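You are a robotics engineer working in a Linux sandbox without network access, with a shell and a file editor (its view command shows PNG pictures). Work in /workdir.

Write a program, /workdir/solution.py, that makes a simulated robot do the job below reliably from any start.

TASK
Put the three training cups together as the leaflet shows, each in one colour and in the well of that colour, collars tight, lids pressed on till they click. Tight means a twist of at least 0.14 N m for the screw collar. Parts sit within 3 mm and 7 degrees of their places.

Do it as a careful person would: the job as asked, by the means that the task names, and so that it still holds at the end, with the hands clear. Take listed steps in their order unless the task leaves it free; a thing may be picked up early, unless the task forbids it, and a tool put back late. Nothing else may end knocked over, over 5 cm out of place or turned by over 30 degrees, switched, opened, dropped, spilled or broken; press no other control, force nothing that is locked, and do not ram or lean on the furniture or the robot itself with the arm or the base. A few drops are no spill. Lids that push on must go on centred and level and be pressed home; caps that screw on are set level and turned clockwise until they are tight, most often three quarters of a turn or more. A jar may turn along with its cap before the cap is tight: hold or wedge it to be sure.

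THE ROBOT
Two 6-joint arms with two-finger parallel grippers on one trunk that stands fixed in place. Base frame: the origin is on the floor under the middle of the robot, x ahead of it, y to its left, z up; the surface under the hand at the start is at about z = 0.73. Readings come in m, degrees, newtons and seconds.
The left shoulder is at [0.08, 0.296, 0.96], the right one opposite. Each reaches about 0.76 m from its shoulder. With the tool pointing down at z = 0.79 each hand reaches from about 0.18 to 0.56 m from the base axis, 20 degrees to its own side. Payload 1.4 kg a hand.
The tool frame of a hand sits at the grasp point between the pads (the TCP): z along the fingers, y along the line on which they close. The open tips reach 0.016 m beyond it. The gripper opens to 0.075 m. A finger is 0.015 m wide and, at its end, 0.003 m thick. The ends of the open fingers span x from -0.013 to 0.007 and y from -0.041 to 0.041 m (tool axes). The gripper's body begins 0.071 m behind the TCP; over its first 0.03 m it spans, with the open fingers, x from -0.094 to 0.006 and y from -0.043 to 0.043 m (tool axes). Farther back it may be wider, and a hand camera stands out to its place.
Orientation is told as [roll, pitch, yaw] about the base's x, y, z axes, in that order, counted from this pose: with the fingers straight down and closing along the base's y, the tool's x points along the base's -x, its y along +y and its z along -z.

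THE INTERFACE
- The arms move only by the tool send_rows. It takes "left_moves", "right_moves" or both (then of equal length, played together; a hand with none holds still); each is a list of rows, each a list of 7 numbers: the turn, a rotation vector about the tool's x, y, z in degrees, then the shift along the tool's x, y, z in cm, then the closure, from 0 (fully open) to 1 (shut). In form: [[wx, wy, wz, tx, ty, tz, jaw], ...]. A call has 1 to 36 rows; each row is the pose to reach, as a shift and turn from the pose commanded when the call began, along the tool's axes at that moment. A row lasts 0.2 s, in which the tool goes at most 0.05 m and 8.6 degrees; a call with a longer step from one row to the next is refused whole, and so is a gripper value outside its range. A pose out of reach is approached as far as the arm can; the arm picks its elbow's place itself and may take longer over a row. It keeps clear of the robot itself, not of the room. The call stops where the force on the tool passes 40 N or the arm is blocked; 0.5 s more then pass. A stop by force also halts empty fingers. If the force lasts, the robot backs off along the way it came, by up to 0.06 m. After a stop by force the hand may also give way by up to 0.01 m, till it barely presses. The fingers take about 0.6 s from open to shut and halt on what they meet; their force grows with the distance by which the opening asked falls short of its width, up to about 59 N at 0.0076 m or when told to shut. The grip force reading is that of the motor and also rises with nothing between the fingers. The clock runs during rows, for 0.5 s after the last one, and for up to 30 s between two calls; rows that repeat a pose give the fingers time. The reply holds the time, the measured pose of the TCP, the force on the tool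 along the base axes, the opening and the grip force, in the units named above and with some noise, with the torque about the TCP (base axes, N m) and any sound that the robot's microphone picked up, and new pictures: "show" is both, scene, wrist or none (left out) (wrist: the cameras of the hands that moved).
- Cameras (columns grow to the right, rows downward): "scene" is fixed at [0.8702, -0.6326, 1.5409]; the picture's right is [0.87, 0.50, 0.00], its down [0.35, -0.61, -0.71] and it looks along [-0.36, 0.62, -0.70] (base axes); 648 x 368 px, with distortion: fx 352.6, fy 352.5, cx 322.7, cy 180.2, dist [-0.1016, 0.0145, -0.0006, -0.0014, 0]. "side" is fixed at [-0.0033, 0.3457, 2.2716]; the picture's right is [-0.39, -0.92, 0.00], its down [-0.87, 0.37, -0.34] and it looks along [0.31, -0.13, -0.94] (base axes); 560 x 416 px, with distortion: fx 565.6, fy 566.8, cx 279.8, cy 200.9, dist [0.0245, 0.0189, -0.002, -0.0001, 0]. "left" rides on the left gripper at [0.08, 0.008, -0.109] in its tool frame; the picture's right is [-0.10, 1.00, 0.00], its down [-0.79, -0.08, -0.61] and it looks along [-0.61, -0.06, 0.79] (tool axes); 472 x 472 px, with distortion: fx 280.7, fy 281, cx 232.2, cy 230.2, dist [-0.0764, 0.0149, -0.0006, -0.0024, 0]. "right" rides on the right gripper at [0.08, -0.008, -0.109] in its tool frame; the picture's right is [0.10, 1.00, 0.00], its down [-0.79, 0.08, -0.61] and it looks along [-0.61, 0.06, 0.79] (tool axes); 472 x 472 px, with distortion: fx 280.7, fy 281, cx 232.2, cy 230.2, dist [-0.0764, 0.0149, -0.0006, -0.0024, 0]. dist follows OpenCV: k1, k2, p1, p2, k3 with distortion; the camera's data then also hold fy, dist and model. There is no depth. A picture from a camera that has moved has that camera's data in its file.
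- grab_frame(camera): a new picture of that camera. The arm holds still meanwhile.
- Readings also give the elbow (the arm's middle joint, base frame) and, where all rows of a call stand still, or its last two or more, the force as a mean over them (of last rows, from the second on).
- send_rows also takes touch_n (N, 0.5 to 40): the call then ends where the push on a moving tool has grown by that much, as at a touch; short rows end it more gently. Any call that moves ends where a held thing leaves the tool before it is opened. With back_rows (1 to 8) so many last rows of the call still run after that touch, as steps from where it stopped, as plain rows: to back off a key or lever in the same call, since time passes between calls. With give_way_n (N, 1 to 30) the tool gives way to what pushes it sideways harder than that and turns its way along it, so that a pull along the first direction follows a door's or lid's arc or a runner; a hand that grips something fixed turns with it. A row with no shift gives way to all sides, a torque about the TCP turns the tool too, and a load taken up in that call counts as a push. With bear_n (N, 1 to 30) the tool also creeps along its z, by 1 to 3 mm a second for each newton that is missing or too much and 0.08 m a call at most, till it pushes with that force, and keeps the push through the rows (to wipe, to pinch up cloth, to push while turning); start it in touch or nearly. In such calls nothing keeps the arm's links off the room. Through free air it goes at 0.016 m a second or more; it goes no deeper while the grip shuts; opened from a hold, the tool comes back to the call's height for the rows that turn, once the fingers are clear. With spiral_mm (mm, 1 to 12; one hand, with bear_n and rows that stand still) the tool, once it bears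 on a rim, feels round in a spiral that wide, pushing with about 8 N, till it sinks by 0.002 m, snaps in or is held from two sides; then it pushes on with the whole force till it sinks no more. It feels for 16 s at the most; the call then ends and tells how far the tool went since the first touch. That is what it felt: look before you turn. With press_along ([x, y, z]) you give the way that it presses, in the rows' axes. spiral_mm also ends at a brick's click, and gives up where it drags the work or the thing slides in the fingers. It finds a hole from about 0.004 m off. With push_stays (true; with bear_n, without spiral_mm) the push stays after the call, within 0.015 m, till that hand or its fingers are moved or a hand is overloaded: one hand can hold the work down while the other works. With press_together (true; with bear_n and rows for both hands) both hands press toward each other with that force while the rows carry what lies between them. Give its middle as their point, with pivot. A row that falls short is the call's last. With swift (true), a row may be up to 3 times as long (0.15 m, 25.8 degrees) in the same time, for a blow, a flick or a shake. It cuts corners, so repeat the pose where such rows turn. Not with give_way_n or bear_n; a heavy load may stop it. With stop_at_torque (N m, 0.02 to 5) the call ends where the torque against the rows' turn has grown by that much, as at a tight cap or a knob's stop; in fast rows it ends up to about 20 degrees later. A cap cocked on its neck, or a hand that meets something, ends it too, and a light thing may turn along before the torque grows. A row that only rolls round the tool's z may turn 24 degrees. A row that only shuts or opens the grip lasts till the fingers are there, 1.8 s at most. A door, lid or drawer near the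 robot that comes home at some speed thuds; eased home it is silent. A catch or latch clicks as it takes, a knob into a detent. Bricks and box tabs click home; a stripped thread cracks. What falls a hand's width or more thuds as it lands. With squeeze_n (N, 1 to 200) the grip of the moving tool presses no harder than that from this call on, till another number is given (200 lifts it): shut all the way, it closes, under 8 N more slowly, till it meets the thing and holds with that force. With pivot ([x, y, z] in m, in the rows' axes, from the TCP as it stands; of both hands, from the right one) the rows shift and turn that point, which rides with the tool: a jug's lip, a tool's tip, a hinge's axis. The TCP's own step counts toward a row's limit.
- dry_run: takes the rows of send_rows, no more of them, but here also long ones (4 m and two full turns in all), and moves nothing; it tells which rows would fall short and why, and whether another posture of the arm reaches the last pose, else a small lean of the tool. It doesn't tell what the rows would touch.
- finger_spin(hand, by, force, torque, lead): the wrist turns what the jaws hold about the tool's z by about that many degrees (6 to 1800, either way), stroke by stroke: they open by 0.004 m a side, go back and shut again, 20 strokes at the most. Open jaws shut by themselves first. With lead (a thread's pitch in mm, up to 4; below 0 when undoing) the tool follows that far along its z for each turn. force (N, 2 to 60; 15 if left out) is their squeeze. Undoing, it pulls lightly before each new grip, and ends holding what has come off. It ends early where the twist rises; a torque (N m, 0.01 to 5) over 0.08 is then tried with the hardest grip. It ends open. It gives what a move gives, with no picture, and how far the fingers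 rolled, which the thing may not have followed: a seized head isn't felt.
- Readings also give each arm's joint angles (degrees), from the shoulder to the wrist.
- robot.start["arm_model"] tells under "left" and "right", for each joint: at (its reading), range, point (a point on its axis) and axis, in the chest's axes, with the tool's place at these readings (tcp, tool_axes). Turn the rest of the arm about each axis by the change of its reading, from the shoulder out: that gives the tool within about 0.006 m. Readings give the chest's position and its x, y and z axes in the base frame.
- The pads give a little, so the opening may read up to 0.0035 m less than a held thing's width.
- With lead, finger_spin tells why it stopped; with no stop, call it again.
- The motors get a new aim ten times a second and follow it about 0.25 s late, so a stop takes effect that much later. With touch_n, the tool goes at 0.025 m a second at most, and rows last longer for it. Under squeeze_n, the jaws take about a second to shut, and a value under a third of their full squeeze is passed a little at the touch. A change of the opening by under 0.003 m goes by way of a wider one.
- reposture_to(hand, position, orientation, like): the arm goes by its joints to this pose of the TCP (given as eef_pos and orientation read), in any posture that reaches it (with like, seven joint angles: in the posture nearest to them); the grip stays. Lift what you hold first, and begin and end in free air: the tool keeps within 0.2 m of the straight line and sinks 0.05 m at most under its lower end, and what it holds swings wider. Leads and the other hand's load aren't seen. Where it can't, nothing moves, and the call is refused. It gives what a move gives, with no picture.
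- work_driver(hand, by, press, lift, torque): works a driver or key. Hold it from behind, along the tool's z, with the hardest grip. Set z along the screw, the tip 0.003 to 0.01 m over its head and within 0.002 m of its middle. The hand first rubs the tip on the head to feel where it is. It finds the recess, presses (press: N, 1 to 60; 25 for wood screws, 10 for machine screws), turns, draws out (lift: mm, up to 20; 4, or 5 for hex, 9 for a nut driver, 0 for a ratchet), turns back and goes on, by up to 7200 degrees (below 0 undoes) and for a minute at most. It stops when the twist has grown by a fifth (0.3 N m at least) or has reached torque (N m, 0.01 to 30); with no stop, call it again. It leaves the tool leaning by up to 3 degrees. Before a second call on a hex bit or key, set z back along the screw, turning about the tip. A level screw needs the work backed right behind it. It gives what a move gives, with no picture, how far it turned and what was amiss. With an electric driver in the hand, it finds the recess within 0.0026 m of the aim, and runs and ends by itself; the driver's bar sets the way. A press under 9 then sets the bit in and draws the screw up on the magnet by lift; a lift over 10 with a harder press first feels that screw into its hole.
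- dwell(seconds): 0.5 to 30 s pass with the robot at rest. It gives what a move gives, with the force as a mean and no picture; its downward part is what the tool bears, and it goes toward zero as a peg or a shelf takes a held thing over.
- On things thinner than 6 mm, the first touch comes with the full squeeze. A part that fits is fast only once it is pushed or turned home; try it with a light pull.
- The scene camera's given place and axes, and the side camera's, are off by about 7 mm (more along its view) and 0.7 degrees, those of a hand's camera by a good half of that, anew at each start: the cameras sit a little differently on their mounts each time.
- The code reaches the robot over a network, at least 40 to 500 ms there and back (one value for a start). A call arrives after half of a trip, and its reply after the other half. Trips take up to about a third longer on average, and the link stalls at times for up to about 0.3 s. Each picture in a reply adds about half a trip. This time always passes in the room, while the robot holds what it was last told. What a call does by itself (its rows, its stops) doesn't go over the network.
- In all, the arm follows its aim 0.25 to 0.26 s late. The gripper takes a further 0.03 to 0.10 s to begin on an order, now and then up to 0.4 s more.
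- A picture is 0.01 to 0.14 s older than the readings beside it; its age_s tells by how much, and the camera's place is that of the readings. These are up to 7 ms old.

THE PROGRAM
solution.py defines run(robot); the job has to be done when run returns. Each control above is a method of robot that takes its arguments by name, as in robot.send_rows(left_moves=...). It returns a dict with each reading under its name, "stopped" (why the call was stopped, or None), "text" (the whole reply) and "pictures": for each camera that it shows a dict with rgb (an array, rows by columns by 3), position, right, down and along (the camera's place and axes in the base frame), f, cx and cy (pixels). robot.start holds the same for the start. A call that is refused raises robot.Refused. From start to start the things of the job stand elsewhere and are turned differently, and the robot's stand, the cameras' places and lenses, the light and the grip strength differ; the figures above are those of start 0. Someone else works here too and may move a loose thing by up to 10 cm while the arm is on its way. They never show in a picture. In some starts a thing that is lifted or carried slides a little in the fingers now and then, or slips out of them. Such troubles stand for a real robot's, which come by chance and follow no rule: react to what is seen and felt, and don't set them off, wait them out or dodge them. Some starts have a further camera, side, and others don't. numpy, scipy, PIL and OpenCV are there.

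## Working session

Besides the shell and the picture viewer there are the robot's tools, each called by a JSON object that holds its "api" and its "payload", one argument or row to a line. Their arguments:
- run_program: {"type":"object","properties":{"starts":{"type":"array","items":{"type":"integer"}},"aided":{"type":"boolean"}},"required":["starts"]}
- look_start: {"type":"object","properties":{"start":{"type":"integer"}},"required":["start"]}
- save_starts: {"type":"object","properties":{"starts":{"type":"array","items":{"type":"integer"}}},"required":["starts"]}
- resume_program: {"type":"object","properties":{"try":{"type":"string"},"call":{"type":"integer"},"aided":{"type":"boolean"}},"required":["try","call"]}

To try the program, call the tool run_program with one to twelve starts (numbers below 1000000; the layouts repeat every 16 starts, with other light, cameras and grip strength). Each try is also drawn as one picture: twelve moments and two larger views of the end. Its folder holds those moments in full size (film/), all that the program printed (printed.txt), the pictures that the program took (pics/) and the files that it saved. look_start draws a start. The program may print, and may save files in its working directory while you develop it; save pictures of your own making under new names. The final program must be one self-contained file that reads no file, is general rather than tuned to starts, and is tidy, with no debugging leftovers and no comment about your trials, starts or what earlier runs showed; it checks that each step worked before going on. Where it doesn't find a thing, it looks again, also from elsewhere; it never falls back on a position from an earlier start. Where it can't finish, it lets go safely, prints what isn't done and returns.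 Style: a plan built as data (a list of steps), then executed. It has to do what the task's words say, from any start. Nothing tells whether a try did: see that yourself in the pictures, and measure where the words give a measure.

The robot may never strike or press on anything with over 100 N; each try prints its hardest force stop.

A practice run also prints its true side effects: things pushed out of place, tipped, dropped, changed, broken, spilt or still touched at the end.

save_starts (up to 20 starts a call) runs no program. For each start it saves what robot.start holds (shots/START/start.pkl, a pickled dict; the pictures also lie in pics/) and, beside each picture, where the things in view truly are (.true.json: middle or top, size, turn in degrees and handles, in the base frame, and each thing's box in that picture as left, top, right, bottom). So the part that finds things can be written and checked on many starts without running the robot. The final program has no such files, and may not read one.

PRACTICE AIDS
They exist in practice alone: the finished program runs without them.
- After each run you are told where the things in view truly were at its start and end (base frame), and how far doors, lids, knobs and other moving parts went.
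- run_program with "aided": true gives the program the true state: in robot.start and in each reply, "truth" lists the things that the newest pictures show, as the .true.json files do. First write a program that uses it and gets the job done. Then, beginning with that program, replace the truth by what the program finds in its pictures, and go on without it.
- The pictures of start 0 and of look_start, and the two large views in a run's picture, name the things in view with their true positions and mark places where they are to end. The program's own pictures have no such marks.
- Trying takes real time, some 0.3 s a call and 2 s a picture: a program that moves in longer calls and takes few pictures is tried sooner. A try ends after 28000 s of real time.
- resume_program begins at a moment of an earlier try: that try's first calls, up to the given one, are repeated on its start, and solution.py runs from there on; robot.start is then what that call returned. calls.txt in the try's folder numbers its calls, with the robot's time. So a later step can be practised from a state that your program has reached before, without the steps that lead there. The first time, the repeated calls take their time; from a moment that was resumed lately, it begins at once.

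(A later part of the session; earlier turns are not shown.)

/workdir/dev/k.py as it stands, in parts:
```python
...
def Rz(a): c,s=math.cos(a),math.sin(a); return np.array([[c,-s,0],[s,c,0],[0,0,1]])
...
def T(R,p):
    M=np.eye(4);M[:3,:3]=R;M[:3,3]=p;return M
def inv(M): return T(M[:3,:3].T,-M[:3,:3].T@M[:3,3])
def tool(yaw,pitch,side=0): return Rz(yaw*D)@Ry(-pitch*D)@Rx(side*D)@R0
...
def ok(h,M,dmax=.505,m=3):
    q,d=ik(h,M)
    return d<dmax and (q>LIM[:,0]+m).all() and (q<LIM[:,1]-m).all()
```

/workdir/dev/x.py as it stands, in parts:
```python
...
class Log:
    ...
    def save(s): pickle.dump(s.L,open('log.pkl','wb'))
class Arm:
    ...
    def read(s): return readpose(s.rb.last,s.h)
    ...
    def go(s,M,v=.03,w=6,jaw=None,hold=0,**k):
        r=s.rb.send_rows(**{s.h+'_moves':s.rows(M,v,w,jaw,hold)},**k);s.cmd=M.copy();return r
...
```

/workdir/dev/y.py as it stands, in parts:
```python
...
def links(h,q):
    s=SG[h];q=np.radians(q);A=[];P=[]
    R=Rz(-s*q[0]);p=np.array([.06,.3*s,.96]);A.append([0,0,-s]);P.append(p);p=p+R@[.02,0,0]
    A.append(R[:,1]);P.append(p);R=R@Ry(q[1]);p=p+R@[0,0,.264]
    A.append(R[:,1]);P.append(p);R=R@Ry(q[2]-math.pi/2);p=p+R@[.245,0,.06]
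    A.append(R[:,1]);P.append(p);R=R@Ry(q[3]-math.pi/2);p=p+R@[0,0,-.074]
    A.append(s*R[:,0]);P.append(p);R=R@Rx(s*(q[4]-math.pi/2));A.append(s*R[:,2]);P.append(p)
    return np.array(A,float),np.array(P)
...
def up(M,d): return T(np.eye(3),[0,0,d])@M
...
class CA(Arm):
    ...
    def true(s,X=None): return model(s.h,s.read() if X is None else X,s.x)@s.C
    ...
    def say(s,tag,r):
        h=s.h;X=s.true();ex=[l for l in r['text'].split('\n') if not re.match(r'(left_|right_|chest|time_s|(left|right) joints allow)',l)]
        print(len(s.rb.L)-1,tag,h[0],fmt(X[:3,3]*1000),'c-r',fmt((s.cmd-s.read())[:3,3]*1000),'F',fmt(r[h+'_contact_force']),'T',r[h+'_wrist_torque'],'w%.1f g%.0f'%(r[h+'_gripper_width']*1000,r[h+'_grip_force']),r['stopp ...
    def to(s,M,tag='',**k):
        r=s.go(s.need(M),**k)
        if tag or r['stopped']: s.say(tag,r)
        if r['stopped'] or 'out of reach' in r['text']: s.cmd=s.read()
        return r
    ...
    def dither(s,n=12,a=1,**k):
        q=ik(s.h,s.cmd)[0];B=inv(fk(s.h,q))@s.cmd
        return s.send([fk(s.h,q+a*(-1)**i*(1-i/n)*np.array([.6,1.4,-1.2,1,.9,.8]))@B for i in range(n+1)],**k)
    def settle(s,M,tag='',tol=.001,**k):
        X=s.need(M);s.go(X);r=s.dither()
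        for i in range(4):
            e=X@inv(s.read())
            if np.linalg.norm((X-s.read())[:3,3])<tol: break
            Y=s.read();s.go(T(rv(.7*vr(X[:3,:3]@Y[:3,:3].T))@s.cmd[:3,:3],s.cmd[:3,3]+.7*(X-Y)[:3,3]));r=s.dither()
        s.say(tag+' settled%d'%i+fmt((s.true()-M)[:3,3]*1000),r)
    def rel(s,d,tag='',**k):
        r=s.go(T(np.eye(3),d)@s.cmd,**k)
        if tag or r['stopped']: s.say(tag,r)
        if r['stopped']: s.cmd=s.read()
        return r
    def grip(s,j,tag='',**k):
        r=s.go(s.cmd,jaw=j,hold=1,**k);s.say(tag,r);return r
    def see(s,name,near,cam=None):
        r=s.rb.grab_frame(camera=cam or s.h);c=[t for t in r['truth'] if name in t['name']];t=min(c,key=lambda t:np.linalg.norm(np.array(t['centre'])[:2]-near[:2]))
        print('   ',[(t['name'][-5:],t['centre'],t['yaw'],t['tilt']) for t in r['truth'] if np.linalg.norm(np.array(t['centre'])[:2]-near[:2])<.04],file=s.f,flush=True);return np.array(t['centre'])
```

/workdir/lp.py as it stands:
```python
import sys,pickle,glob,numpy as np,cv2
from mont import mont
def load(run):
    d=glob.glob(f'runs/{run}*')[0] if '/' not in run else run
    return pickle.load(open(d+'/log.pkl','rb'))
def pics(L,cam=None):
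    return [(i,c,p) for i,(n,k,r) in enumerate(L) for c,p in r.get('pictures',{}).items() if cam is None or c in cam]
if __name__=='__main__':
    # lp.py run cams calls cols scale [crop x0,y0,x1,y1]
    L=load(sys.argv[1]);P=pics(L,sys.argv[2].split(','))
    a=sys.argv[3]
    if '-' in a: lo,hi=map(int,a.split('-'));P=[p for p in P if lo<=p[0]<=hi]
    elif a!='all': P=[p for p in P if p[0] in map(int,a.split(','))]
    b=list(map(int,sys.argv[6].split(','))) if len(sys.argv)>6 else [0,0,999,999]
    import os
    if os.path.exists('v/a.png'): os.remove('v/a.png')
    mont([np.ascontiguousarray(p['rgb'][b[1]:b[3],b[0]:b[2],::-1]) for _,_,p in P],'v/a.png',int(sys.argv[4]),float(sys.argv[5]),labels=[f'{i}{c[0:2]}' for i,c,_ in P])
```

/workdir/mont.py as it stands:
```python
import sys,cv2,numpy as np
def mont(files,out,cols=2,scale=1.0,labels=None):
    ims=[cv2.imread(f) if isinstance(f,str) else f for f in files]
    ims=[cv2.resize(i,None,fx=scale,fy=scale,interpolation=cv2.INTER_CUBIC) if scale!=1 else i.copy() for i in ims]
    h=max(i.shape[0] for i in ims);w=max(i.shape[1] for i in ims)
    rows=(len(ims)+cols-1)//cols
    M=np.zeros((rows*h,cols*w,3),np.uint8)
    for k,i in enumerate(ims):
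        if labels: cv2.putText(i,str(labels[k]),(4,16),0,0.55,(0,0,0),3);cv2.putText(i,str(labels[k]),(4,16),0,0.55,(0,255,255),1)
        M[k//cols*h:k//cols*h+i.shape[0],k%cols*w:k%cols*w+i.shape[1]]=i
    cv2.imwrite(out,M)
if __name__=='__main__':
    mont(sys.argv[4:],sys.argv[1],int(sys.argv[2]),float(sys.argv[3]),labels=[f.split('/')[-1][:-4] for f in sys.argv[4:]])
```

View /workdir/v/a.png

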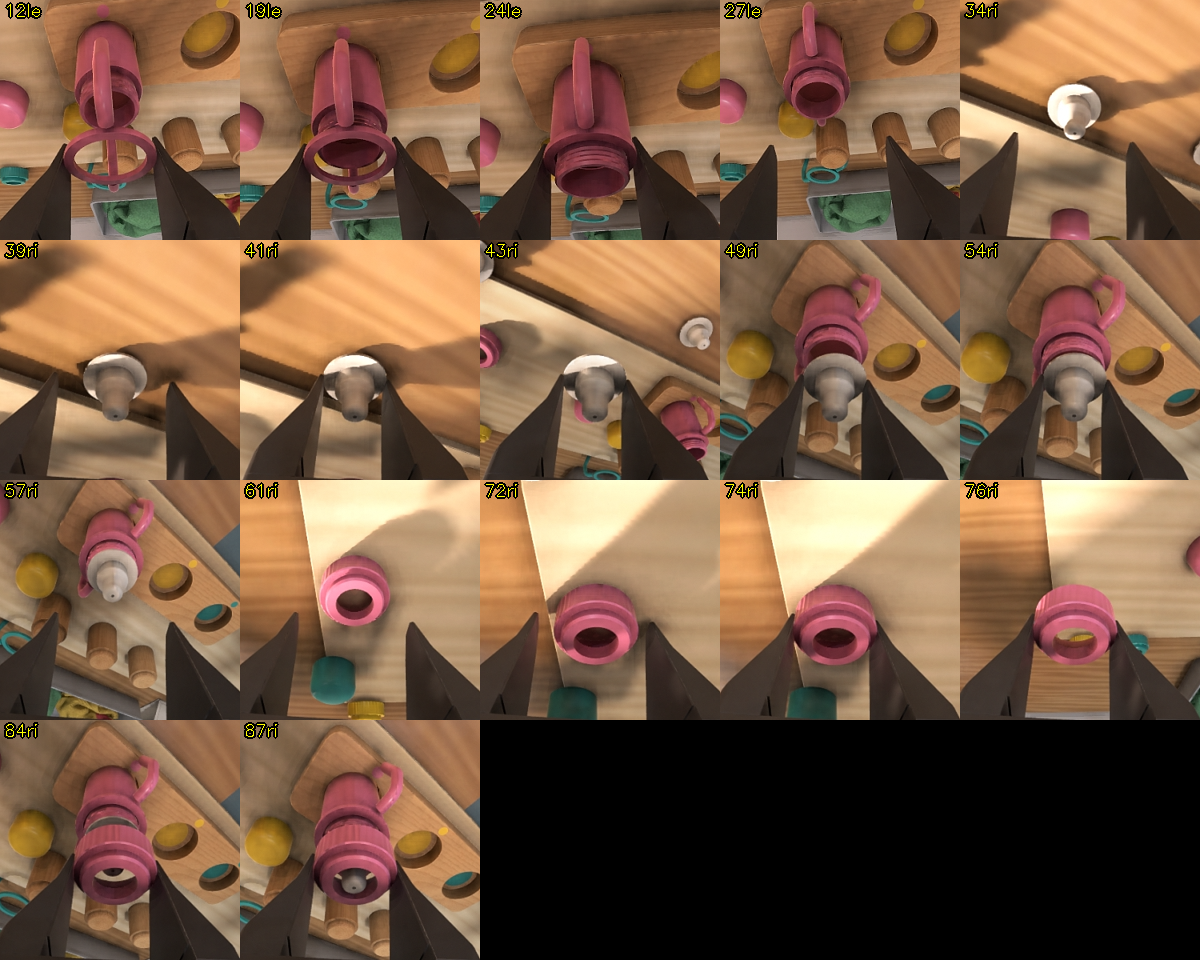

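```bash
cd /workdir; cat > t8.py <<'E'
import sys;sys.path.insert(0,'dev')
from k import *
for (x,y) in [(.455,-.155),(.455,-.055),(.455,0),(.455,.04),(.505,-.005),(.505,-.05),(.505,-.155)]:
  for p in (0,10,20,30,40,50):
    a=math.degrees(math.atan2(y+.3,x-.06))
    o=[w for w in range(-150,151,3) if ok('right',T(tool(a+w,p),[x,y,.855]),.507)]
    print(x,y,'pitch',p,'r%.3f'%math.hypot(x-.06,y+.3),(o[0],o[-1],len(o)*3) if o else None)
E
python3 t8.py
cat > solution.py <<'E'
import sys,os
sys.path.insert(0,'/workdir/dev')
from y import *
def run(robot):
    rb=Log(robot);f=open('out.txt','w')
    try:
        L=CA(rb,'left',0,f);R=CA(rb,'right',0,f);R.jaw=1;L.jaw=0
        W=np.array([.456,-.056,.748])
        for i in range(5): R.rel([0,0,-.005],'down',v=.004);R.see('collar',W)
        for k in range(3):
            c=R.true()[:3,3]*[1,1,0]
            X0=R.read();c=(X0@inv(R.true()))@[*R.true()[:3,3],1];c=c[:3]
            for i in range(4):
                Q=T(Rz(-20*D),c-Rz(-20*D)@c+[0,0,-.0003]);r=R.go(Q@R.cmd,w=4,hold=3);R.say('turn',r);R.see('collar',W)
            R.grip(0,'open');R.see('collar',W)
            R.rel([0,0,.006]);
            Q=T(Rz(80*D),c-Rz(80*D)@c);R.go(Q@R.cmd);R.dither();R.grip(1,'grip',squeeze_n=30);R.see('collar',W);R.rel([0,0,-.006],'press')
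    finally: rb.save()
E
```

```text
0.455 -0.155 pitch 0 r0.421 (-120, 120, 243)
0.455 -0.155 pitch 10 r0.421 (-114, 114, 231)
0.455 -0.155 pitch 20 r0.421 (-111, 111, 225)
0.455 -0.155 pitch 30 r0.421 (-105, 105, 213)
0.455 -0.155 pitch 40 r0.421 (-99, 99, 201)
0.455 -0.155 pitch 50 r0.421 (-93, 93, 189)
0.455 -0.055 pitch 0 r0.465 (-117, 117, 228)
0.455 -0.055 pitch 10 r0.465 (-114, 114, 231)
0.455 -0.055 pitch 20 r0.465 (-111, 111, 225)
0.455 -0.055 pitch 30 r0.465 (-102, 102, 207)
0.455 -0.055 pitch 40 r0.465 (-96, 96, 195)
0.455 -0.055 pitch 50 r0.465 (-90, 90, 183)
0.455 0 pitch 0 r0.496 (-117, 117, 84)
0.455 0 pitch 10 r0.496 (-114, 114, 231)
0.455 0 pitch 20 r0.496 (-99, 99, 201)
0.455 0 pitch 30 r0.496 (-93, 93, 189)
0.455 0 pitch 40 r0.496 (-87, 87, 177)
0.455 0 pitch 50 r0.496 (-84, 84, 171)
0.455 0.04 pitch 0 r0.521 (-117, 117, 18)
0.455 0.04 pitch 10 r0.521 None
0.455 0.04 pitch 20 r0.521 (-69, 69, 141)
0.455 0.04 pitch 30 r0.521 (-78, 78, 159)
0.455 0.04 pitch 40 r0.521 (-78, 78, 159)
0.455 0.04 pitch 50 r0.521 (-78, 78, 159)
0.505 -0.005 pitch 0 r0.534 None
0.505 -0.005 pitch 10 r0.534 None
0.505 -0.005 pitch 20 r0.534 (-48, 48, 99)
0.505 -0.005 pitch 30 r0.534 (-69, 69, 141)
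0.505 -0.005 pitch 40 r0.534 (-72, 72, 147)
0.505 -0.005 pitch 50 r0.534 (-75, 75, 153)
0.505 -0.05 pitch 0 r0.510 (-117, 117, 48)
0.505 -0.05 pitch 10 r0.510 None
0.505 -0.05 pitch 20 r0.510 (-84, 84, 171)
0.505 -0.05 pitch 30 r0.510 (-84, 84, 171)
0.505 -0.05 pitch 40 r0.510 (-84, 84, 171)
0.505 -0.05 pitch 50 r0.510 (-81, 81, 165)
0.505 -0.155 pitch 0 r0.468 (-117, 117, 192)
0.505 -0.155 pitch 10 r0.468 (-114, 114, 231)
0.505 -0.155 pitch 20 r0.468 (-111, 111, 225)
0.505 -0.155 pitch 30 r0.468 (-102, 102, 207)
0.505 -0.155 pitch 40 r0.468 (-96, 96, 195)
0.505 -0.155 pitch 50 r0.468 (-90, 90, 183)
```

{"api": "resume_program", "payload": {
  "try": "008_start0",
  "call": 139,
  "aided": true
}}

```text
start 0: the program ran to its end; ended at 327 s after 58 calls; force stops 0; side effects: cups pink handles is still touched; picture: runs/009_start0/film.png
truly, at the start (base frame, m): training cup middle [0.405, 0.454, 0.79], turned -77.0 degrees; handle ring middle [0.656, -0.068, 0.764], turned -144.0 degrees; drinking spout middle [0.367, -0.252, 0.749], turned 122.0 degrees; training cup middle [0.343, 0.296, 0.779], turned 71.0 degrees; handle ring middle [0.578, 0.271, 0.77], turned -17.0 degrees; drinking spout middle [0.346, -0.11, 0.749], turned -109.0 degrees; training cup middle [0.532, 0.405, 0.79], turned 134.0 degrees; handle ring middle [0.342, 0.166, 0.759], turned -153.0 degrees; drinking spout middle [0.379, -0.382, 0.754], turned -5.0 degrees; screw collar middle [0.688, -0.251, 0.75], turned -44.0 degrees; cup lid middle [0.595, -0.383, 0.758], turned 44.0 degrees; screw collar middle [0.685, -0.344, 0.751], turned -126.0 degrees; cup lid middle [0.558, -0.097, 0.758], turned 89.0 degrees; screw collar middle [0.484, -0.358, 0.753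], turned 65.0 degrees; cup lid middle [0.515, -0.182, 0.758], turned -132.0 degrees; cup holder middle [0.455, 0.04, 0.754], turned -90.0 degrees
truly, at the end (base frame, m): training cup middle [0.405, 0.454, 0.79], turned -77.0 degrees; handle ring middle [0.656, -0.068, 0.764], turned -144.0 degrees; drinking spout middle [0.454, -0.056, 0.859], turned 30.0 degrees; training cup middle [0.343, 0.296, 0.779], turned 71.0 degrees; handle ring middle [0.604, 0.263, 0.756], turned -17.0 degrees; drinking spout middle [0.346, -0.11, 0.749], turned -109.0 degrees; training cup middle [0.454, -0.056, 0.797], turned -23.0 degrees; handle ring middle [0.454, -0.056, 0.802], turned 137.0 degrees; drinking spout middle [0.378, -0.382, 0.754], turned -5.0 degrees; screw collar middle [0.688, -0.251, 0.75], turned -44.0 degrees; cup lid middle [0.595, -0.383, 0.758], turned 44.0 degrees; screw collar middle [0.685, -0.344, 0.751], turned -126.0 degrees; cup lid middle [0.558, -0.097, 0.758], turned 89.0 degrees; screw collar middle [0.454, -0.056, 0.85], turned -132.0 degrees; cup lid middle [0.515, -0.182, 0.758], turned -132.0 degrees; cup holder middle [0.455, 0.04, 0.754], turned -90.0 degrees
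```

```bash
cd /workdir; cat runs/009_start0/out.txt | sed "s/np.float64//g; s/'//g"; python3 lp.py 009 right all 6 0.6 100,20,400,320; 
```

```text
1 down r [453.9 -56.6 867.9] c-r [0.7 -0.1 -2.3] F [0.9 1.6 0.3] T [-0.05, 0.0, 0.03] w51.8 g16 
    [(spout, [0.455, -0.054, 0.859], 136.0, 0), (g cup, [0.455, -0.055, 0.797], 84.0, 0), ( ring, [0.454, -0.055, 0.802], -88.0, 0), (ollar, [0.454, -0.056, 0.861], 105.0, 0)]
3 down r [454.8 -56.0 865.0] c-r [-0.2 -0.7 -4.4] F [0.3 1.2 0.3] T [0.0, 0.03, 0.04] w51.8 g16 
    [(spout, [0.455, -0.055, 0.859], 137.0, 0), (g cup, [0.455, -0.055, 0.797], 84.0, 0), ( ring, [0.454, -0.055, 0.802], -88.0, 0), (ollar, [0.455, -0.056, 0.858], 105.0, 0)]
5 down r [454.7 -56.0 861.1] c-r [-0.1 -0.7 -5.6] F [3.1 1.8 0.3] T [-0.04, 0.05, 0.01] w51.8 g16 
    [(spout, [0.455, -0.055, 0.859], 137.0, 0), (g cup, [0.455, -0.055, 0.797], 84.0, 0), ( ring, [0.454, -0.055, 0.802], -88.0, 0), (ollar, [0.454, -0.056, 0.854], 105.0, 0)]
7 down r [455.3 -55.7 858.4] c-r [-0.7 -1.1 -7.9] F [1.1 1.0 3.5] T [-0.04, 0.1, 0.01] w51.8 g16 
    [(spout, [0.455, -0.055, 0.859], 137.0, 0), (g cup, [0.456, -0.055, 0.797], 84.0, 0), ( ring, [0.455, -0.055, 0.803], -88.0, 0), (ollar, [0.455, -0.055, 0.852], 105.0, 1)]
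9 down r [456.1 -55.4 857.6] c-r [-1.5 -1.4 -12.1] F [1.7 0.9 5.3] T [-0.04, 0.1, 0.04] w51.8 g16 
    [(spout, [0.456, -0.055, 0.859], 137.0, 0), (g cup, [0.456, -0.055, 0.797], 84.0, 0), ( ring, [0.455, -0.054, 0.802], -88.0, 0), (ollar, [0.456, -0.055, 0.851], 105.0, 0)]
11 turn r [454.9 -54.2 857.6] c-r [-1.6 -1.6 -12.7] F [-0.2 -0.5 3.3] T [-0.02, 0.05, 0.04] w51.8 g16 
    [(spout, [0.455, -0.054, 0.859], 135.0, 0), (g cup, [0.455, -0.054, 0.797], 82.0, 0), ( ring, [0.455, -0.054, 0.803], -90.0, 0), (ollar, [0.455, -0.054, 0.851], 86.0, 1)]
13 turn r [454.8 -52.3 857.7] c-r [-2.3 -2.2 -13.2] F [0.4 0.3 5.4] T [0.0, 0.05, 0.04] w51.8 g18 
    [(spout, [0.455, -0.053, 0.859], 134.0, 1), (g cup, [0.455, -0.054, 0.797], 81.0, 1), ( ring, [0.455, -0.053, 0.803], -91.0, 1), (ollar, [0.455, -0.053, 0.851], 66.0, 1)]
15 turn r [454.4 -50.5 857.1] c-r [-2.3 -2.5 -13.0] F [0.7 0.2 5.3] T [0.03, 0.07, 0.03] w51.8 g18 
    [(spout, [0.455, -0.053, 0.859], 133.0, 1), (g cup, [0.455, -0.054, 0.797], 80.0, 1), ( ring, [0.454, -0.053, 0.803], -92.0, 1), (ollar, [0.455, -0.053, 0.851], 46.0, 1)]
17 turn r [454.1 -50.5 856.6] c-r [-1.8 -1.0 -12.8] F [0.3 -0.1 5.2] T [0.03, 0.07, 0.06] w51.8 g17 
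    [(spout, [0.455, -0.054, 0.859], 132.0, 0), (g cup, [0.455, -0.054, 0.797], 79.0, 0), ( ring, [0.454, -0.053, 0.803], -93.0, 0), (ollar, [0.455, -0.054, 0.851], 26.0, 0)]
19 open r [453.8 -50.8 854.1] c-r [-1.4 -0.7 -10.2] F [-0.5 0.3 0.8] T [0.0, 0.05, 0.02] w74.6 g0 
    [(spout, [0.455, -0.054, 0.859], 132.0, 0), (g cup, [0.455, -0.054, 0.797], 79.0, 0), ( ring, [0.454, -0.054, 0.802], -93.0, 0), (ollar, [0.455, -0.054, 0.851], 26.0, 0)]
24 grip r [454.0 -57.2 849.9] c-r [0.8 0.4 0.5] F [1.0 0.7 0.4] T [-0.01, -0.04, 0.0] w51.7 g29 
    [(spout, [0.456, -0.055, 0.859], 132.0, 0), (g cup, [0.456, -0.055, 0.797], 79.0, 0), ( ring, [0.456, -0.056, 0.803], -94.0, 0), (ollar, [0.456, -0.055, 0.851], 26.0, 0)]
26 press r [453.7 -56.4 849.7] c-r [1.1 -0.4 -5.3] F [2.0 -0.3 2.4] T [-0.03, 0.03, 0.0] w51.7 g29 
27 turn r [451.5 -55.7 849.6] c-r [2.2 -1.1 -5.6] F [1.3 0.0 3.5] T [0.02, 0.07, 0.04] w51.7 g29 
    [(spout, [0.453, -0.054, 0.859], 115.0, 0), (g cup, [0.454, -0.055, 0.797], 61.0, 0), ( ring, [0.454, -0.056, 0.803], -111.0, 0), (ollar, [0.454, -0.055, 0.851], 7.0, 1)]
29 turn r [450.9 -53.7 849.2] c-r [1.8 -2.7 -5.7] F [-0.4 0.2 2.1] T [0.01, 0.05, 0.05] w51.7 g29 
    [(spout, [0.453, -0.054, 0.859], 113.0, 1), (g cup, [0.454, -0.055, 0.797], 60.0, 1), ( ring, [0.454, -0.056, 0.803], -113.0, 1), (ollar, [0.453, -0.054, 0.851], -13.0, 1)]
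31 turn r [451.5 -52.8 849.3] c-r [0.3 -3.0 -6.3] F [1.4 0.1 3.1] T [-0.01, 0.08, 0.0] w51.7 g29 
    [(spout, [0.452, -0.054, 0.859], 100.0, 1), (g cup, [0.454, -0.055, 0.797], 46.0, 1), ( ring, [0.453, -0.056, 0.803], -129.0, 1), (ollar, [0.453, -0.054, 0.851], -33.0, 1)]
33 turn r [451.5 -51.4 849.4] c-r [-0.3 -3.6 -6.8] F [0.3 0.5 2.3] T [-0.01, 0.06, 0.03] w51.7 g29 
    [(spout, [0.452, -0.054, 0.86], 82.0, 2), (g cup, [0.454, -0.056, 0.798], 29.0, 2), ( ring, [0.453, -0.056, 0.803], -149.0, 2), (ollar, [0.452, -0.055, 0.851], -53.0, 2)]
35 open r [450.8 -52.8 848.1] c-r [0.5 -2.2 -5.4] F [-1.1 -1.8 0.2] T [0.02, -0.05, 0.03] w74.6 g0 
    [(spout, [0.456, -0.056, 0.859], 81.0, 0), (g cup, [0.455, -0.056, 0.797], 28.0, 0), ( ring, [0.455, -0.057, 0.802], -150.0, 0), (ollar, [0.455, -0.056, 0.851], -53.0, 0)]
40 grip r [454.6 -55.4 849.7] c-r [0.1 -1.4 -0.5] F [-0.2 -0.2 0.1] T [0.02, -0.03, -0.03] w51.7 g27 
    [(spout, [0.454, -0.054, 0.859], 81.0, 0), (g cup, [0.454, -0.055, 0.797], 28.0, 0), ( ring, [0.454, -0.055, 0.802], -150.0, 0), (ollar, [0.454, -0.055, 0.851], -53.0, 0)]
42 press r [454.7 -55.2 849.3] c-r [0.0 -1.6 -6.1] F [0.3 0.6 2.9] T [-0.05, 0.04, 0.0] w51.7 g27 
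43 turn r [453.5 -54.9 849.5] c-r [-0.1 -1.4 -6.8] F [1.6 0.5 2.5] T [-0.06, 0.08, 0.02] w51.7 g28 
    [(spout, [0.453, -0.054, 0.859], 68.0, 1), (g cup, [0.454, -0.055, 0.797], 15.0, 1), ( ring, [0.452, -0.055, 0.803], -166.0, 1), (ollar, [0.453, -0.055, 0.851], -72.0, 1)]
45 turn r [452.2 -53.9 849.4] c-r [-0.1 -1.5 -7.2] F [0.0 -0.4 3.8] T [0.01, 0.1, 0.04] w51.7 g28 
    [(spout, [0.452, -0.054, 0.86], 52.0, 2), (g cup, [0.453, -0.055, 0.798], -1.0, 2), ( ring, [0.452, -0.055, 0.803], 174.0, 2), (ollar, [0.452, -0.055, 0.851], -92.0, 2)]
47 turn r [452.0 -52.1 849.5] c-r [-0.7 -2.1 -7.7] F [1.2 0.8 4.4] T [0.01, 0.11, 0.03] w51.7 g28 
    [(spout, [0.452, -0.052, 0.86], 43.0, 2), (g cup, [0.453, -0.054, 0.798], -10.0, 2), ( ring, [0.452, -0.054, 0.803], 154.0, 2), (ollar, [0.451, -0.053, 0.851], -112.0, 2)]
49 turn r [452.0 -50.6 849.4] c-r [-1.0 -2.3 -8.0] F [0.0 -0.5 3.1] T [0.03, 0.09, 0.04] w51.7 g28 
    [(spout, [0.452, -0.052, 0.86], 30.0, 3), (g cup, [0.453, -0.055, 0.798], -23.0, 3), ( ring, [0.453, -0.054, 0.803], 134.0, 3), (ollar, [0.452, -0.053, 0.851], -133.0, 3)]
51 open r [452.0 -50.7 848.2] c-r [-1.0 -2.2 -6.8] F [0.7 0.1 0.8] T [0.02, 0.01, 0.0] w74.7 g0 
    [(spout, [0.454, -0.056, 0.859], 29.0, 0), (g cup, [0.455, -0.056, 0.797], -23.0, 0), ( ring, [0.454, -0.056, 0.802], 134.0, 0), (ollar, [0.455, -0.056, 0.85], -132.0, 0)]
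56 grip r [454.4 -56.7 847.9] c-r [0.4 -0.1 0.1] F [0.4 -0.3 -0.7] T [0.0, -0.01, -0.03] w53.8 g29 
    [(spout, [0.454, -0.056, 0.859], 30.0, 0), (g cup, [0.454, -0.056, 0.797], -23.0, 0), ( ring, [0.454, -0.056, 0.802], 137.0, 0), (ollar, [0.454, -0.056, 0.85], -132.0, 0)]
58 press r [454.6 -56.9 847.4] c-r [0.1 0.1 -5.4] F [-1.0 -0.9 1.0] T [-0.04, 0.05, -0.03] w53.8 g29 
```

```bash
cd /workdir
cat > solution.py <<'E'
import sys,os
sys.path.insert(0,'/workdir/dev')
from y import *
def run(robot):
    rb=Log(robot);f=open('out.txt','w')
    try:
        L=CA(rb,'left',0,f);R=CA(rb,'right',0,f);R.jaw=1;L.jaw=0
        W=np.array([.456,-.056,.748])
        R.rel([0,0,-.022],'down',v=.004);R.see('collar',W)
        R.grip(1,'grip',squeeze_n=50)
        dn=R.true()[:3,:3].T@[0,0,-1]
        def call(tag,rows,**k):
            r=rb.send_rows(right_moves=rows,**k);R.cmd=R.read();R.say(tag,r);return r
        for k in range(6):
            for i in range(3):
                dn=R.true()[:3,:3].T@[0,0,-1]
                rows=[[*map(float,dn*30*max(0,min(1,j/6))),0,0,0,1] for j in range(-3,10)]
                call('turn',rows,bear_n=20,press_along=list(map(float,dn)));R.see('collar',W)
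            R.grip(0,'open')
            R.to(T(tool(35,10),[.455,-.055,.858]));R.settle(T(tool(75,10),[.455,-.055,.857]));R.grip(1,'grip',squeeze_n=50);R.see('collar',W)
    finally: rb.save()
E
```

```text
(no output)
```

{"api": "resume_program", "payload": {
  "try": "008_start0",
  "call": 139,
  "aided": true
}}

```text
start 0: the program ran to its end; ended at 491 s after 123 calls; force stops 4, the hardest at 40 N; side effects: cups pink collar is still touched; picture: runs/010_start0/film.png
truly, at the start (base frame, m): training cup middle [0.405, 0.454, 0.79], turned -77.0 degrees; handle ring middle [0.656, -0.068, 0.764], turned -144.0 degrees; drinking spout middle [0.367, -0.252, 0.749], turned 122.0 degrees; training cup middle [0.343, 0.296, 0.779], turned 71.0 degrees; handle ring middle [0.578, 0.271, 0.77], turned -17.0 degrees; drinking spout middle [0.346, -0.11, 0.749], turned -109.0 degrees; training cup middle [0.532, 0.405, 0.79], turned 134.0 degrees; handle ring middle [0.342, 0.166, 0.759], turned -153.0 degrees; drinking spout middle [0.379, -0.382, 0.754], turned -5.0 degrees; screw collar middle [0.688, -0.251, 0.75], turned -44.0 degrees; cup lid middle [0.595, -0.383, 0.758], turned 44.0 degrees; screw collar middle [0.685, -0.344, 0.751], turned -126.0 degrees; cup lid middle [0.558, -0.097, 0.758], turned 89.0 degrees; screw collar middle [0.484, -0.358, 0.753], turned 65.0 degrees; cup lid middle [0.515, -0.182, 0.758], turned -132.0 degrees; cup holder middle [0.455, 0.04, 0.754], turned -90.0 degrees
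truly, at the end (base frame, m): training cup middle [0.405, 0.454, 0.79], turned -77.0 degrees; handle ring middle [0.671, -0.057, 0.748], turned -123.0 degrees; drinking spout middle [0.455, -0.054, 0.859], turned 148.0 degrees; training cup middle [0.343, 0.296, 0.779], turned 71.0 degrees; handle ring middle [0.604, 0.263, 0.756], turned -17.0 degrees; drinking spout middle [0.346, -0.11, 0.749], turned -109.0 degrees; training cup middle [0.456, -0.054, 0.797], turned 86.0 degrees; handle ring middle [0.456, -0.053, 0.803], turned -64.0 degrees; drinking spout middle [0.378, -0.382, 0.754], turned -5.0 degrees; screw collar middle [0.688, -0.251, 0.75], turned -44.0 degrees; cup lid middle [0.595, -0.383, 0.758], turned 44.0 degrees; screw collar middle [0.685, -0.344, 0.751], turned -126.0 degrees; cup lid middle [0.558, -0.097, 0.758], turned 89.0 degrees; screw collar middle [0.456, -0.054, 0.847], turned -59.0 degrees; cup lid middle [0.515, -0.182, 0.758], turned -132.0 degrees; cup holder middle [0.456, 0.04, 0.754], turned -90.0 degrees
```

```bash
cd /workdir; cat runs/010_start0/out.txt | sed "s/np.float64//g; s/'//g; s/(spout[^)]*), //" | cut -c1-260
```

```text
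1 down r [455.2 -55.8 858.1] c-r [-0.6 -1.0 -9.6] F [0.5 0.7 3.9] T [-0.04, 0.12, 0.01] w51.8 g16 
    [(g cup, [0.456, -0.055, 0.797], 84.0, 1), ( ring, [0.456, -0.055, 0.803], -88.0, 1), (ollar, [0.455, -0.055, 0.852], 105.0, 1)]
3 grip r [455.2 -55.9 858.0] c-r [-0.6 -0.9 -9.5] F [0.6 0.8 2.5] T [-0.05, 0.09, 0.03] w51.5 g46 
4 turn r [455.7 -53.2 854.2] c-r [0.0 0.0 0.0] F [-2.1 -2.3 16.3] T [-0.23, 0.17, 0.04] w51.5 g44 
    [(g cup, [0.456, -0.055, 0.797], 83.0, 0), ( ring, [0.457, -0.055, 0.802], -89.0, 0), (ollar, [0.456, -0.055, 0.851], 76.0, 0)]
6 turn r [455.9 -52.4 853.6] c-r [0.0 0.0 0.0] F [-2.5 -2.7 19.2] T [-0.34, 0.24, 0.05] w51.5 g45 
    [(g cup, [0.456, -0.055, 0.797], 83.0, 0), ( ring, [0.457, -0.055, 0.802], -89.0, 0), (ollar, [0.456, -0.055, 0.851], 47.0, 0)]
8 turn r [456.7 -51.4 852.9] c-r [0.0 0.0 0.0] F [-3.4 -2.4 18.3] T [-0.41, 0.26, 0.03] w51.5 g45 
    [(g cup, [0.456, -0.055, 0.797], 83.0, 0), ( ring, [0.457, -0.055, 0.802], -89.0, 0), (ollar, [0.456, -0.055, 0.851], 17.0, 0)]
10 open r [455.6 -48.9 812.0] c-r [1.7 -2.7 41.1] F [0.4 -0.3 6.6] T [0.0, 0.02, 0.04] w75.3 g0 
21  settled3[0.9 -0.7 -0.3] r [455.9 -55.7 856.7] c-r [1.6 -1.2 61.4] F [0.6 -0.4 0.9] T [-0.02, 0.01, -0.03] w75.3 g0 
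22 grip r [455.4 -55.3 857.9] c-r [2.1 -1.5 60.2] F [1.1 0.9 1.4] T [0.02, 0.09, 0.0] w51.5 g46 
    [(g cup, [0.454, -0.055, 0.797], 87.0, 0), ( ring, [0.456, -0.055, 0.802], -62.0, 0), (ollar, [0.454, -0.055, 0.851], 21.0, 0)]
24 turn r [454.2 -52.9 854.4] c-r [0.0 0.0 0.0] F [-1.6 -2.1 16.5] T [-0.06, 0.41, 0.07] w51.5 g46 
    [(g cup, [0.454, -0.054, 0.797], 87.0, 1), ( ring, [0.455, -0.054, 0.803], -62.0, 1), (ollar, [0.454, -0.054, 0.851], -8.0, 1)]
26 turn r [456.5 -51.6 853.1] c-r [0.0 0.0 0.0] F [-3.2 -2.6 19.7] T [-0.05, 0.18, 0.07] w51.5 g46 
    [(g cup, [0.456, -0.054, 0.797], 87.0, 0), ( ring, [0.457, -0.054, 0.802], -62.0, 0), (ollar, [0.456, -0.053, 0.85], -38.0, 1)]
28 turn r [457.1 -50.8 852.6] c-r [0.0 0.0 0.0] F [-3.6 -3.8 19.2] T [-0.09, 0.08, 0.04] w51.5 g46 
    [(g cup, [0.456, -0.054, 0.797], 87.0, 1), ( ring, [0.457, -0.054, 0.802], -62.0, 1), (ollar, [0.456, -0.053, 0.85], -67.0, 1)]
30 open r [458.4 -49.3 812.8] c-r [-0.9 -1.7 39.9] F [0.6 -1.6 6.6] T [-0.01, 0.05, 0.02] w74.9 g0 
41  settled3[0.8 -0.2 -0.8] r [455.8 -55.2 856.2] c-r [1.6 -1.7 61.1] F [1.2 0.2 -0.2] T [0.0, 0.03, 0.0] w74.9 g0 
42 grip r [455.9 -55.6 856.7] c-r [1.5 -1.3 60.6] F [0.0 -0.4 0.6] T [-0.01, 0.01, 0.0] w51.6 g46 
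    [(g cup, [0.455, -0.055, 0.797], 90.0, 1), ( ring, [0.454, -0.055, 0.803], -60.0, 1), (ollar, [0.454, -0.055, 0.85], -65.0, 1)]
44 turn r [455.2 -53.0 853.6] c-r [0.0 0.0 0.0] F [0.2 -1.0 16.8] T [-0.11, 0.46, 0.07] w51.5 g46 
    [(g cup, [0.455, -0.054, 0.797], 90.0, 1), ( ring, [0.454, -0.054, 0.803], -60.0, 1), (ollar, [0.454, -0.053, 0.85], -94.0, 1)]
46 turn r [456.5 -51.3 851.8] c-r [0.0 0.0 0.0] F [-3.5 -2.9 19.5] T [-0.07, 0.22, 0.05] w51.5 g46 
    [(g cup, [0.456, -0.054, 0.797], 90.0, 0), ( ring, [0.456, -0.054, 0.802], -59.0, 0), (ollar, [0.456, -0.053, 0.849], -123.0, 0)]
48 turn r [457.4 -50.7 851.1] c-r [0.0 0.0 0.0] F [-4.0 -3.0 20.7] T [-0.08, 0.13, 0.07] w51.5 g46 
    [(g cup, [0.456, -0.054, 0.797], 90.0, 1), ( ring, [0.456, -0.054, 0.802], -59.0, 1), (ollar, [0.457, -0.053, 0.849], -153.0, 1)]
50 open r [455.5 -51.6 814.0] c-r [2.4 0.7 37.3] F [2.4 0.6 3.4] T [-0.07, 0.06, 0.0] w74.6 g0 stopped in row 1 (right hand): the force on the tool passed its limit at 40 N (the readings are from after the stop); the commanded pose is now the measured one stop
61  settled3[-0.6 -0.3 -0.3] r [454.4 -55.3 856.7] c-r [2.8 0.1 40.8] F [-1.0 -0.6 0.5] T [0.0, 0.01, 0.02] w74.6 g0  stops so far: 1, the hardest at 40 N
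62 grip r [454.8 -55.4 857.0] c-r [2.4 0.2 40.4] F [-2.1 -1.7 0.6] T [-0.01, -0.04, -0.01] w51.7 g47  stops so far: 1, the hardest at 40 N
    [(g cup, [0.454, -0.054, 0.798], 89.0, 1), ( ring, [0.453, -0.053, 0.803], -61.0, 1), (ollar, [0.453, -0.054, 0.85], -153.0, 1)]
64 turn r [454.9 -52.3 852.9] c-r [0.0 0.0 0.0] F [0.1 -0.6 16.5] T [-0.06, 0.39, 0.01] w51.7 g47  stops so far: 1, the hardest at 40 N
    [(g cup, [0.455, -0.053, 0.797], 89.0, 1), ( ring, [0.455, -0.052, 0.803], -62.0, 1), (ollar, [0.455, -0.053, 0.849], 177.0, 1)]
66 turn r [455.8 -51.2 851.4] c-r [0.0 0.0 0.0] F [-3.8 -3.2 18.1] T [-0.04, 0.25, 0.07] w51.7 g46  stops so far: 1, the hardest at 40 N
    [(g cup, [0.456, -0.054, 0.797], 89.0, 1), ( ring, [0.456, -0.052, 0.802], -62.0, 1), (ollar, [0.456, -0.053, 0.849], 148.0, 1)]
68 turn r [456.7 -50.8 850.9] c-r [0.0 0.0 0.0] F [-2.5 -2.9 21.0] T [-0.05, 0.09, 0.06] w51.7 g47  stops so far: 1, the hardest at 40 N
    [(g cup, [0.457, -0.054, 0.797], 89.0, 1), ( ring, [0.456, -0.053, 0.802], -62.0, 1), (ollar, [0.457, -0.053, 0.848], 119.0, 1)]
70 open r [454.4 -51.5 815.0] c-r [2.8 0.6 36.2] F [-1.2 -0.8 0.1] T [0.0, 0.02, -0.01] w74.5 g0 stopped in row 1 (right hand): the force on the tool passed its limit at 40 N (the readings are from after the stop); the commanded pose is now the measured one st
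81  settled3[-0.1 0.0 0.1] r [454.9 -55.0 857.1] c-r [3.1 0.2 41.1] F [-1.3 -0.2 0.1] T [0.0, 0.0, 0.01] w74.5 g0  stops so far: 2, the hardest at 40 N
82 grip r [455.3 -54.7 857.7] c-r [2.6 -0.1 40.5] F [-1.8 -0.9 0.4] T [0.0, -0.02, -0.01] w51.8 g46  stops so far: 2, the hardest at 40 N
    [(g cup, [0.454, -0.054, 0.798], 88.0, 0), ( ring, [0.454, -0.053, 0.803], -63.0, 0), (ollar, [0.454, -0.054, 0.849], 118.0, 0)]
84 turn r [454.9 -52.6 853.2] c-r [0.0 0.0 0.0] F [0.3 -1.2 16.8] T [-0.06, 0.43, 0.03] w51.8 g46  stops so far: 2, the hardest at 40 N
    [(g cup, [0.455, -0.053, 0.797], 88.0, 1), ( ring, [0.455, -0.052, 0.803], -63.0, 1), (ollar, [0.455, -0.053, 0.848], 88.0, 1)]
86 turn r [455.9 -51.1 852.0] c-r [0.0 0.0 0.0] F [-2.0 -2.5 19.4] T [-0.03, 0.35, 0.05] w51.8 g46  stops so far: 2, the hardest at 40 N
    [(g cup, [0.456, -0.053, 0.797], 87.0, 1), ( ring, [0.456, -0.052, 0.802], -63.0, 1), (ollar, [0.456, -0.053, 0.848], 59.0, 1)]
88 turn r [456.8 -50.3 851.6] c-r [0.0 0.0 0.0] F [-3.6 -4.1 20.3] T [-0.05, 0.11, 0.01] w51.8 g46  stops so far: 2, the hardest at 40 N
    [(g cup, [0.457, -0.054, 0.797], 87.0, 1), ( ring, [0.456, -0.052, 0.802], -63.0, 1), (ollar, [0.457, -0.053, 0.848], 30.0, 1)]
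90 open r [456.4 -50.7 815.1] c-r [0.9 0.3 36.8] F [-0.9 -0.8 -0.1] T [-0.01, 0.02, -0.02] w74.5 g0 stopped in row 1 (right hand): the force on the tool passed its limit at 40 N (the readings are from after the stop); the commanded pose is now the measured one
101  settled3[0.4 0.2 2.2] r [455.4 -54.8 859.2] c-r [-0.2 -0.4 39.7] F [-0.5 0.1 0.6] T [-0.01, 0.01, -0.01] w74.5 g0  stops so far: 3, the hardest at 40 N
102 grip r [455.3 -54.5 859.2] c-r [-0.1 -0.7 39.7] F [-0.2 -0.2 -0.5] T [-0.03, -0.01, -0.01] w51.5 g47  stops so far: 3, the hardest at 40 N
    [(g cup, [0.455, -0.054, 0.797], 87.0, 0), ( ring, [0.454, -0.053, 0.803], -64.0, 0), (ollar, [0.454, -0.054, 0.848], 29.0, 0)]
104 turn r [454.2 -52.8 855.7] c-r [0.0 0.0 0.0] F [-0.4 -1.0 16.1] T [-0.04, 0.38, 0.05] w51.5 g47  stops so far: 3, the hardest at 40 N
    [(g cup, [0.455, -0.053, 0.797], 87.0, 1), ( ring, [0.454, -0.052, 0.803], -65.0, 1), (ollar, [0.454, -0.053, 0.848], 0.0, 1)]
106 turn r [455.6 -50.9 854.2] c-r [0.0 0.0 0.0] F [-2.3 -2.4 20.5] T [-0.04, 0.22, 0.02] w51.5 g46  stops so far: 3, the hardest at 40 N
    [(g cup, [0.456, -0.053, 0.797], 87.0, 1), ( ring, [0.456, -0.052, 0.802], -65.0, 1), (ollar, [0.456, -0.053, 0.847], -30.0, 1)]
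108 turn r [456.2 -50.3 853.8] c-r [0.0 0.0 0.0] F [-2.4 -3.0 20.8] T [-0.09, 0.09, 0.03] w51.5 g47  stops so far: 3, the hardest at 40 N
    [(g cup, [0.456, -0.053, 0.797], 87.0, 1), ( ring, [0.456, -0.052, 0.802], -65.0, 1), (ollar, [0.457, -0.053, 0.847], -59.0, 1)]
110 open r [454.2 -51.1 814.8] c-r [2.6 0.7 39.3] F [-1.0 0.1 0.0] T [-0.02, 0.0, 0.02] w74.6 g0 stopped in row 1 (right hand): the force on the tool passed its limit at 40 N (the readings are from after the stop); the commanded pose is now the measured one st
121  settled3[1.3 0.8 1.8] r [456.3 -54.2 858.8] c-r [0.5 -1.0 41.9] F [-0.4 -0.4 -0.4] T [0.0, 0.0, 0.01] w74.6 g0  stops so far: 4, the hardest at 40 N
122 grip r [456.6 -54.6 858.8] c-r [0.2 -0.6 41.9] F [0.2 -0.6 -0.3] T [-0.02, 0.04, -0.03] w51.4 g47  stops so far: 4, the hardest at 40 N
    [(g cup, [0.456, -0.054, 0.797], 86.0, 0), ( ring, [0.456, -0.053, 0.803], -64.0, 0), (ollar, [0.456, -0.054, 0.847], -59.0, 0)]
```

```bash
cd /workdir
cat > solution.py <<'E'
import sys,os
sys.path.insert(0,'/workdir/dev')
from y import *
def run(robot):
    rb=Log(robot);f=open('out.txt','w');D_=[]
    rng=np.random.default_rng(0)
    try:
        h='right';R=Arm(rb,h)
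        for (p,Rm) in [([.30,-.50,.746],tool(-30,0)),([.42,-.60,.744],tool(-70,25))]:
            G=T(Rm,p);R.go(up(G,.08),jaw=1);R.go(G)
            for i in range(22):
                dz=rng.uniform(.015,.05)
                M=T(rv(rng.normal(size=3)*[2,2,4]*D)@Rm,np.array(p)+[*rng.uniform(-.2,.2,2)*dz,-dz])
                r=R.go(M,hold=4);D_.append((R.cmd.copy(),R.read(),r[h+'_contact_force'],r[h+'_wrist_torque'],r[h+'_joint angles']))
                if r['stopped']: print(r['text'],file=f);return
            R.go(up(G,.08))
    finally: rb.save();pickle.dump(D_,open('d.pkl','wb'))
E
```

```text
(no output)
```

{"api": "run_program", "payload": {
  "starts": [9,12]
}}

```text
start 9: the program ran to its end; ended at 87 s after 50 calls; force stops 0; side effects: none; picture: runs/011_start9/film.png
truly, at the start (base frame, m): training cup middle [0.539, 0.527, 0.79], turned -161.0 degrees; handle ring middle [0.658, 0.042, 0.764], turned 139.0 degrees; drinking spout middle [0.434, -0.151, 0.76], turned -69.0 degrees; training cup middle [0.366, 0.412, 0.779], turned 32.0 degrees; handle ring middle [0.645, 0.298, 0.752], turned 152.0 degrees; drinking spout middle [0.365, -0.034, 0.749], turned 71.0 degrees; training cup middle [0.537, 0.34, 0.79], turned -70.0 degrees; handle ring middle [0.341, 0.23, 0.759], turned 171.0 degrees; drinking spout middle [0.644, -0.246, 0.76], turned -149.0 degrees; screw collar middle [0.521, -0.316, 0.748], turned 145.0 degrees; cup lid middle [0.535, -0.159, 0.758], turned 99.0 degrees; screw collar middle [0.4, -0.266, 0.753], turned -116.0 degrees; cup lid middle [0.653, -0.106, 0.758], turned 114.0 degrees; screw collar middle [0.515, -0.075, 0.753], turned 180.0 degrees; cup lid middle [0.348, -0.169, 0.747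], turned -170.0 degrees; cup holder middle [0.455, 0.14, 0.754], turned -90.0 degrees
truly, at the end (base frame, m): training cup middle [0.539, 0.527, 0.79], turned -161.0 degrees; handle ring middle [0.658, 0.042, 0.764], turned 139.0 degrees; drinking spout middle [0.434, -0.151, 0.76], turned -69.0 degrees; training cup middle [0.366, 0.412, 0.779], turned 32.0 degrees; handle ring middle [0.645, 0.298, 0.752], turned 152.0 degrees; drinking spout middle [0.365, -0.034, 0.749], turned 71.0 degrees; training cup middle [0.537, 0.34, 0.79], turned -70.0 degrees; handle ring middle [0.341, 0.23, 0.759], turned 171.0 degrees; drinking spout middle [0.644, -0.246, 0.76], turned -149.0 degrees; screw collar middle [0.521, -0.316, 0.748], turned 145.0 degrees; cup lid middle [0.535, -0.159, 0.758], turned 99.0 degrees; screw collar middle [0.4, -0.266, 0.753], turned -116.0 degrees; cup lid middle [0.653, -0.106, 0.758], turned 114.0 degrees; screw collar middle [0.515, -0.075, 0.753], turned 180.0 degrees; cup lid middle [0.348, -0.169, 0.747], turned -170.0 degrees; cup holder middle [0.455, 0.14, 0.754], turned -90.0 degrees

start 12: the program ran to its end; ended at 46 s after 28 calls; force stops 1, the hardest at 40 N; side effects: none; picture: runs/011_start12/film.png
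truly, at the start (base frame, m): training cup middle [0.58, 0.212, 0.79], turned 69.0 degrees; handle ring middle [0.645, -0.138, 0.77], turned -18.0 degrees; drinking spout middle [0.693, -0.01, 0.754], turned 151.0 degrees; training cup middle [0.337, 0.345, 0.779], turned -93.0 degrees; handle ring middle [0.6, 0.3, 0.77], turned -84.0 degrees; drinking spout middle [0.692, -0.335, 0.754], turned 132.0 degrees; training cup middle [0.509, 0.411, 0.79], turned 179.0 degrees; handle ring middle [0.676, 0.14, 0.764], turned -17.0 degrees; drinking spout middle [0.338, -0.161, 0.749], turned -60.0 degrees; screw collar middle [0.553, -0.425, 0.742], turned 109.0 degrees; cup lid middle [0.548, -0.261, 0.758], turned 86.0 degrees; screw collar middle [0.532, -0.174, 0.753], turned 167.0 degrees; cup lid middle [0.372, 0.051, 0.753], turned 93.0 degrees; screw collar middle [0.429, -0.204, 0.753], turned 24.0 degrees; cup lid middle [0.42, -0.426, 0.747], turned -16.0 degrees; cup holder middle [0.455, 0.04, 0.754], turned -90.0 degrees
truly, at the end (base frame, m): training cup middle [0.58, 0.212, 0.79], turned 69.0 degrees; handle ring middle [0.645, -0.138, 0.77], turned -18.0 degrees; drinking spout middle [0.693, -0.01, 0.754], turned 151.0 degrees; training cup middle [0.337, 0.345, 0.779], turned -93.0 degrees; handle ring middle [0.6, 0.3, 0.77], turned -84.0 degrees; drinking spout middle [0.692, -0.335, 0.754], turned 132.0 degrees; training cup middle [0.509, 0.411, 0.79], turned 179.0 degrees; handle ring middle [0.676, 0.14, 0.764], turned -17.0 degrees; drinking spout middle [0.338, -0.161, 0.749], turned -60.0 degrees; screw collar middle [0.553, -0.425, 0.742], turned 109.0 degrees; cup lid middle [0.548, -0.261, 0.758], turned 86.0 degrees; screw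 collar middle [0.532, -0.174, 0.753], turned 167.0 degrees; cup lid middle [0.372, 0.051, 0.753], turned 93.0 degrees; screw collar middle [0.429, -0.204, 0.753], turned 24.0 degrees; cup lid middle [0.42, -0.426, 0.747], turned -16.0 degrees; cup holder middle [0.455, 0.04, 0.754], turned -90.0 degrees
```

```bash
cd /workdir; cat runs/011_start12/out.txt | head -3; cat > t9.py <<'E'
import sys;sys.path.insert(0,'dev')
from y import *
np.set_printoptions(precision=2,suppress=True,linewidth=150)
for s in (9,12):
    Dd=pickle.load(open(f'runs/011_start{s}/d.pkl','rb'));dq=[];tau=[]
    for c,x,F,Tq,ja in Dd:
        if s==12 and len(dq)>=22: break
        q=ik('right',x)[0];A,P=links('right',q);J=np.c_[np.cross(A,x[:3,3]-P),A]
        dq.append(np.radians(q-ik('right',c)[0]));tau.append(J@np.r_[F,Tq])
    dq=np.array(dq);tau=np.array(tau)
    for j in range(6):
        a=np.polyfit(dq[:,j],tau[:,j],1);print(s,j,'K %.1f off %.3f'%tuple(a),'res %.3f'%np.std(tau[:,j]-np.polyval(a,dq[:,j])),'range',np.degrees([dq[:,j].min(),dq[:,j].max()]))
    print(np.array([d[2] for d in Dd])[:8].T)
E
python3 t9.py
```

```text
time_s: 46.4
left_eef_pos: [0.313, 0.2423, 0.9654]
left_orientation: [0.3, -0.3, 0.0]
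9 0 K 61.5 off -0.168 res 0.294 range [-0.82  0.4 ]
9 1 K 77.8 off 0.159 res 0.768 range [-6.35  0.76]
9 2 K 63.8 off -0.215 res 0.424 range [-2.76  0.54]
9 3 K 9.4 off 0.153 res 0.298 range [-4.13 10.99]
9 4 K 6.4 off 0.084 res 0.124 range [-1.16  2.28]
9 5 K 4.8 off -0.011 res 0.041 range [-0.93  1.41]
[[-3.  -2.1 -1.1 -1.2 -0.9 -1.8 -1.5  0.2]
 [ 0.5  1.9 -0.1  0.3 -0.3  2.   1.6  1. ]
 [23.4 22.6 29.5 14.7 24.5 25.7 19.7 21.8]]
12 0 K 36.6 off 0.172 res 0.242 range [-0.35  0.76]
12 1 K 74.9 off -0.332 res 0.666 range [-6.64 -2.09]
12 2 K 76.2 off -0.036 res 0.264 range [-2.76 -0.47]
12 3 K 9.5 off 0.113 res 0.309 range [ 2.69 11.38]
12 4 K 4.7 off -0.045 res 0.129 range [-0.81  2.79]
12 5 K 3.8 off 0.005 res 0.036 range [-0.97  1.01]
[[-0.8 -0.9  0.3 -1.2  0.  -0.8 -0.8  1.7]
 [ 2.6  3.5  0.4  0.8  0.4  2.5  2.   1.7]
 [22.7 23.9 29.9 15.9 25.5 25.6 19.9 25. ]]
```

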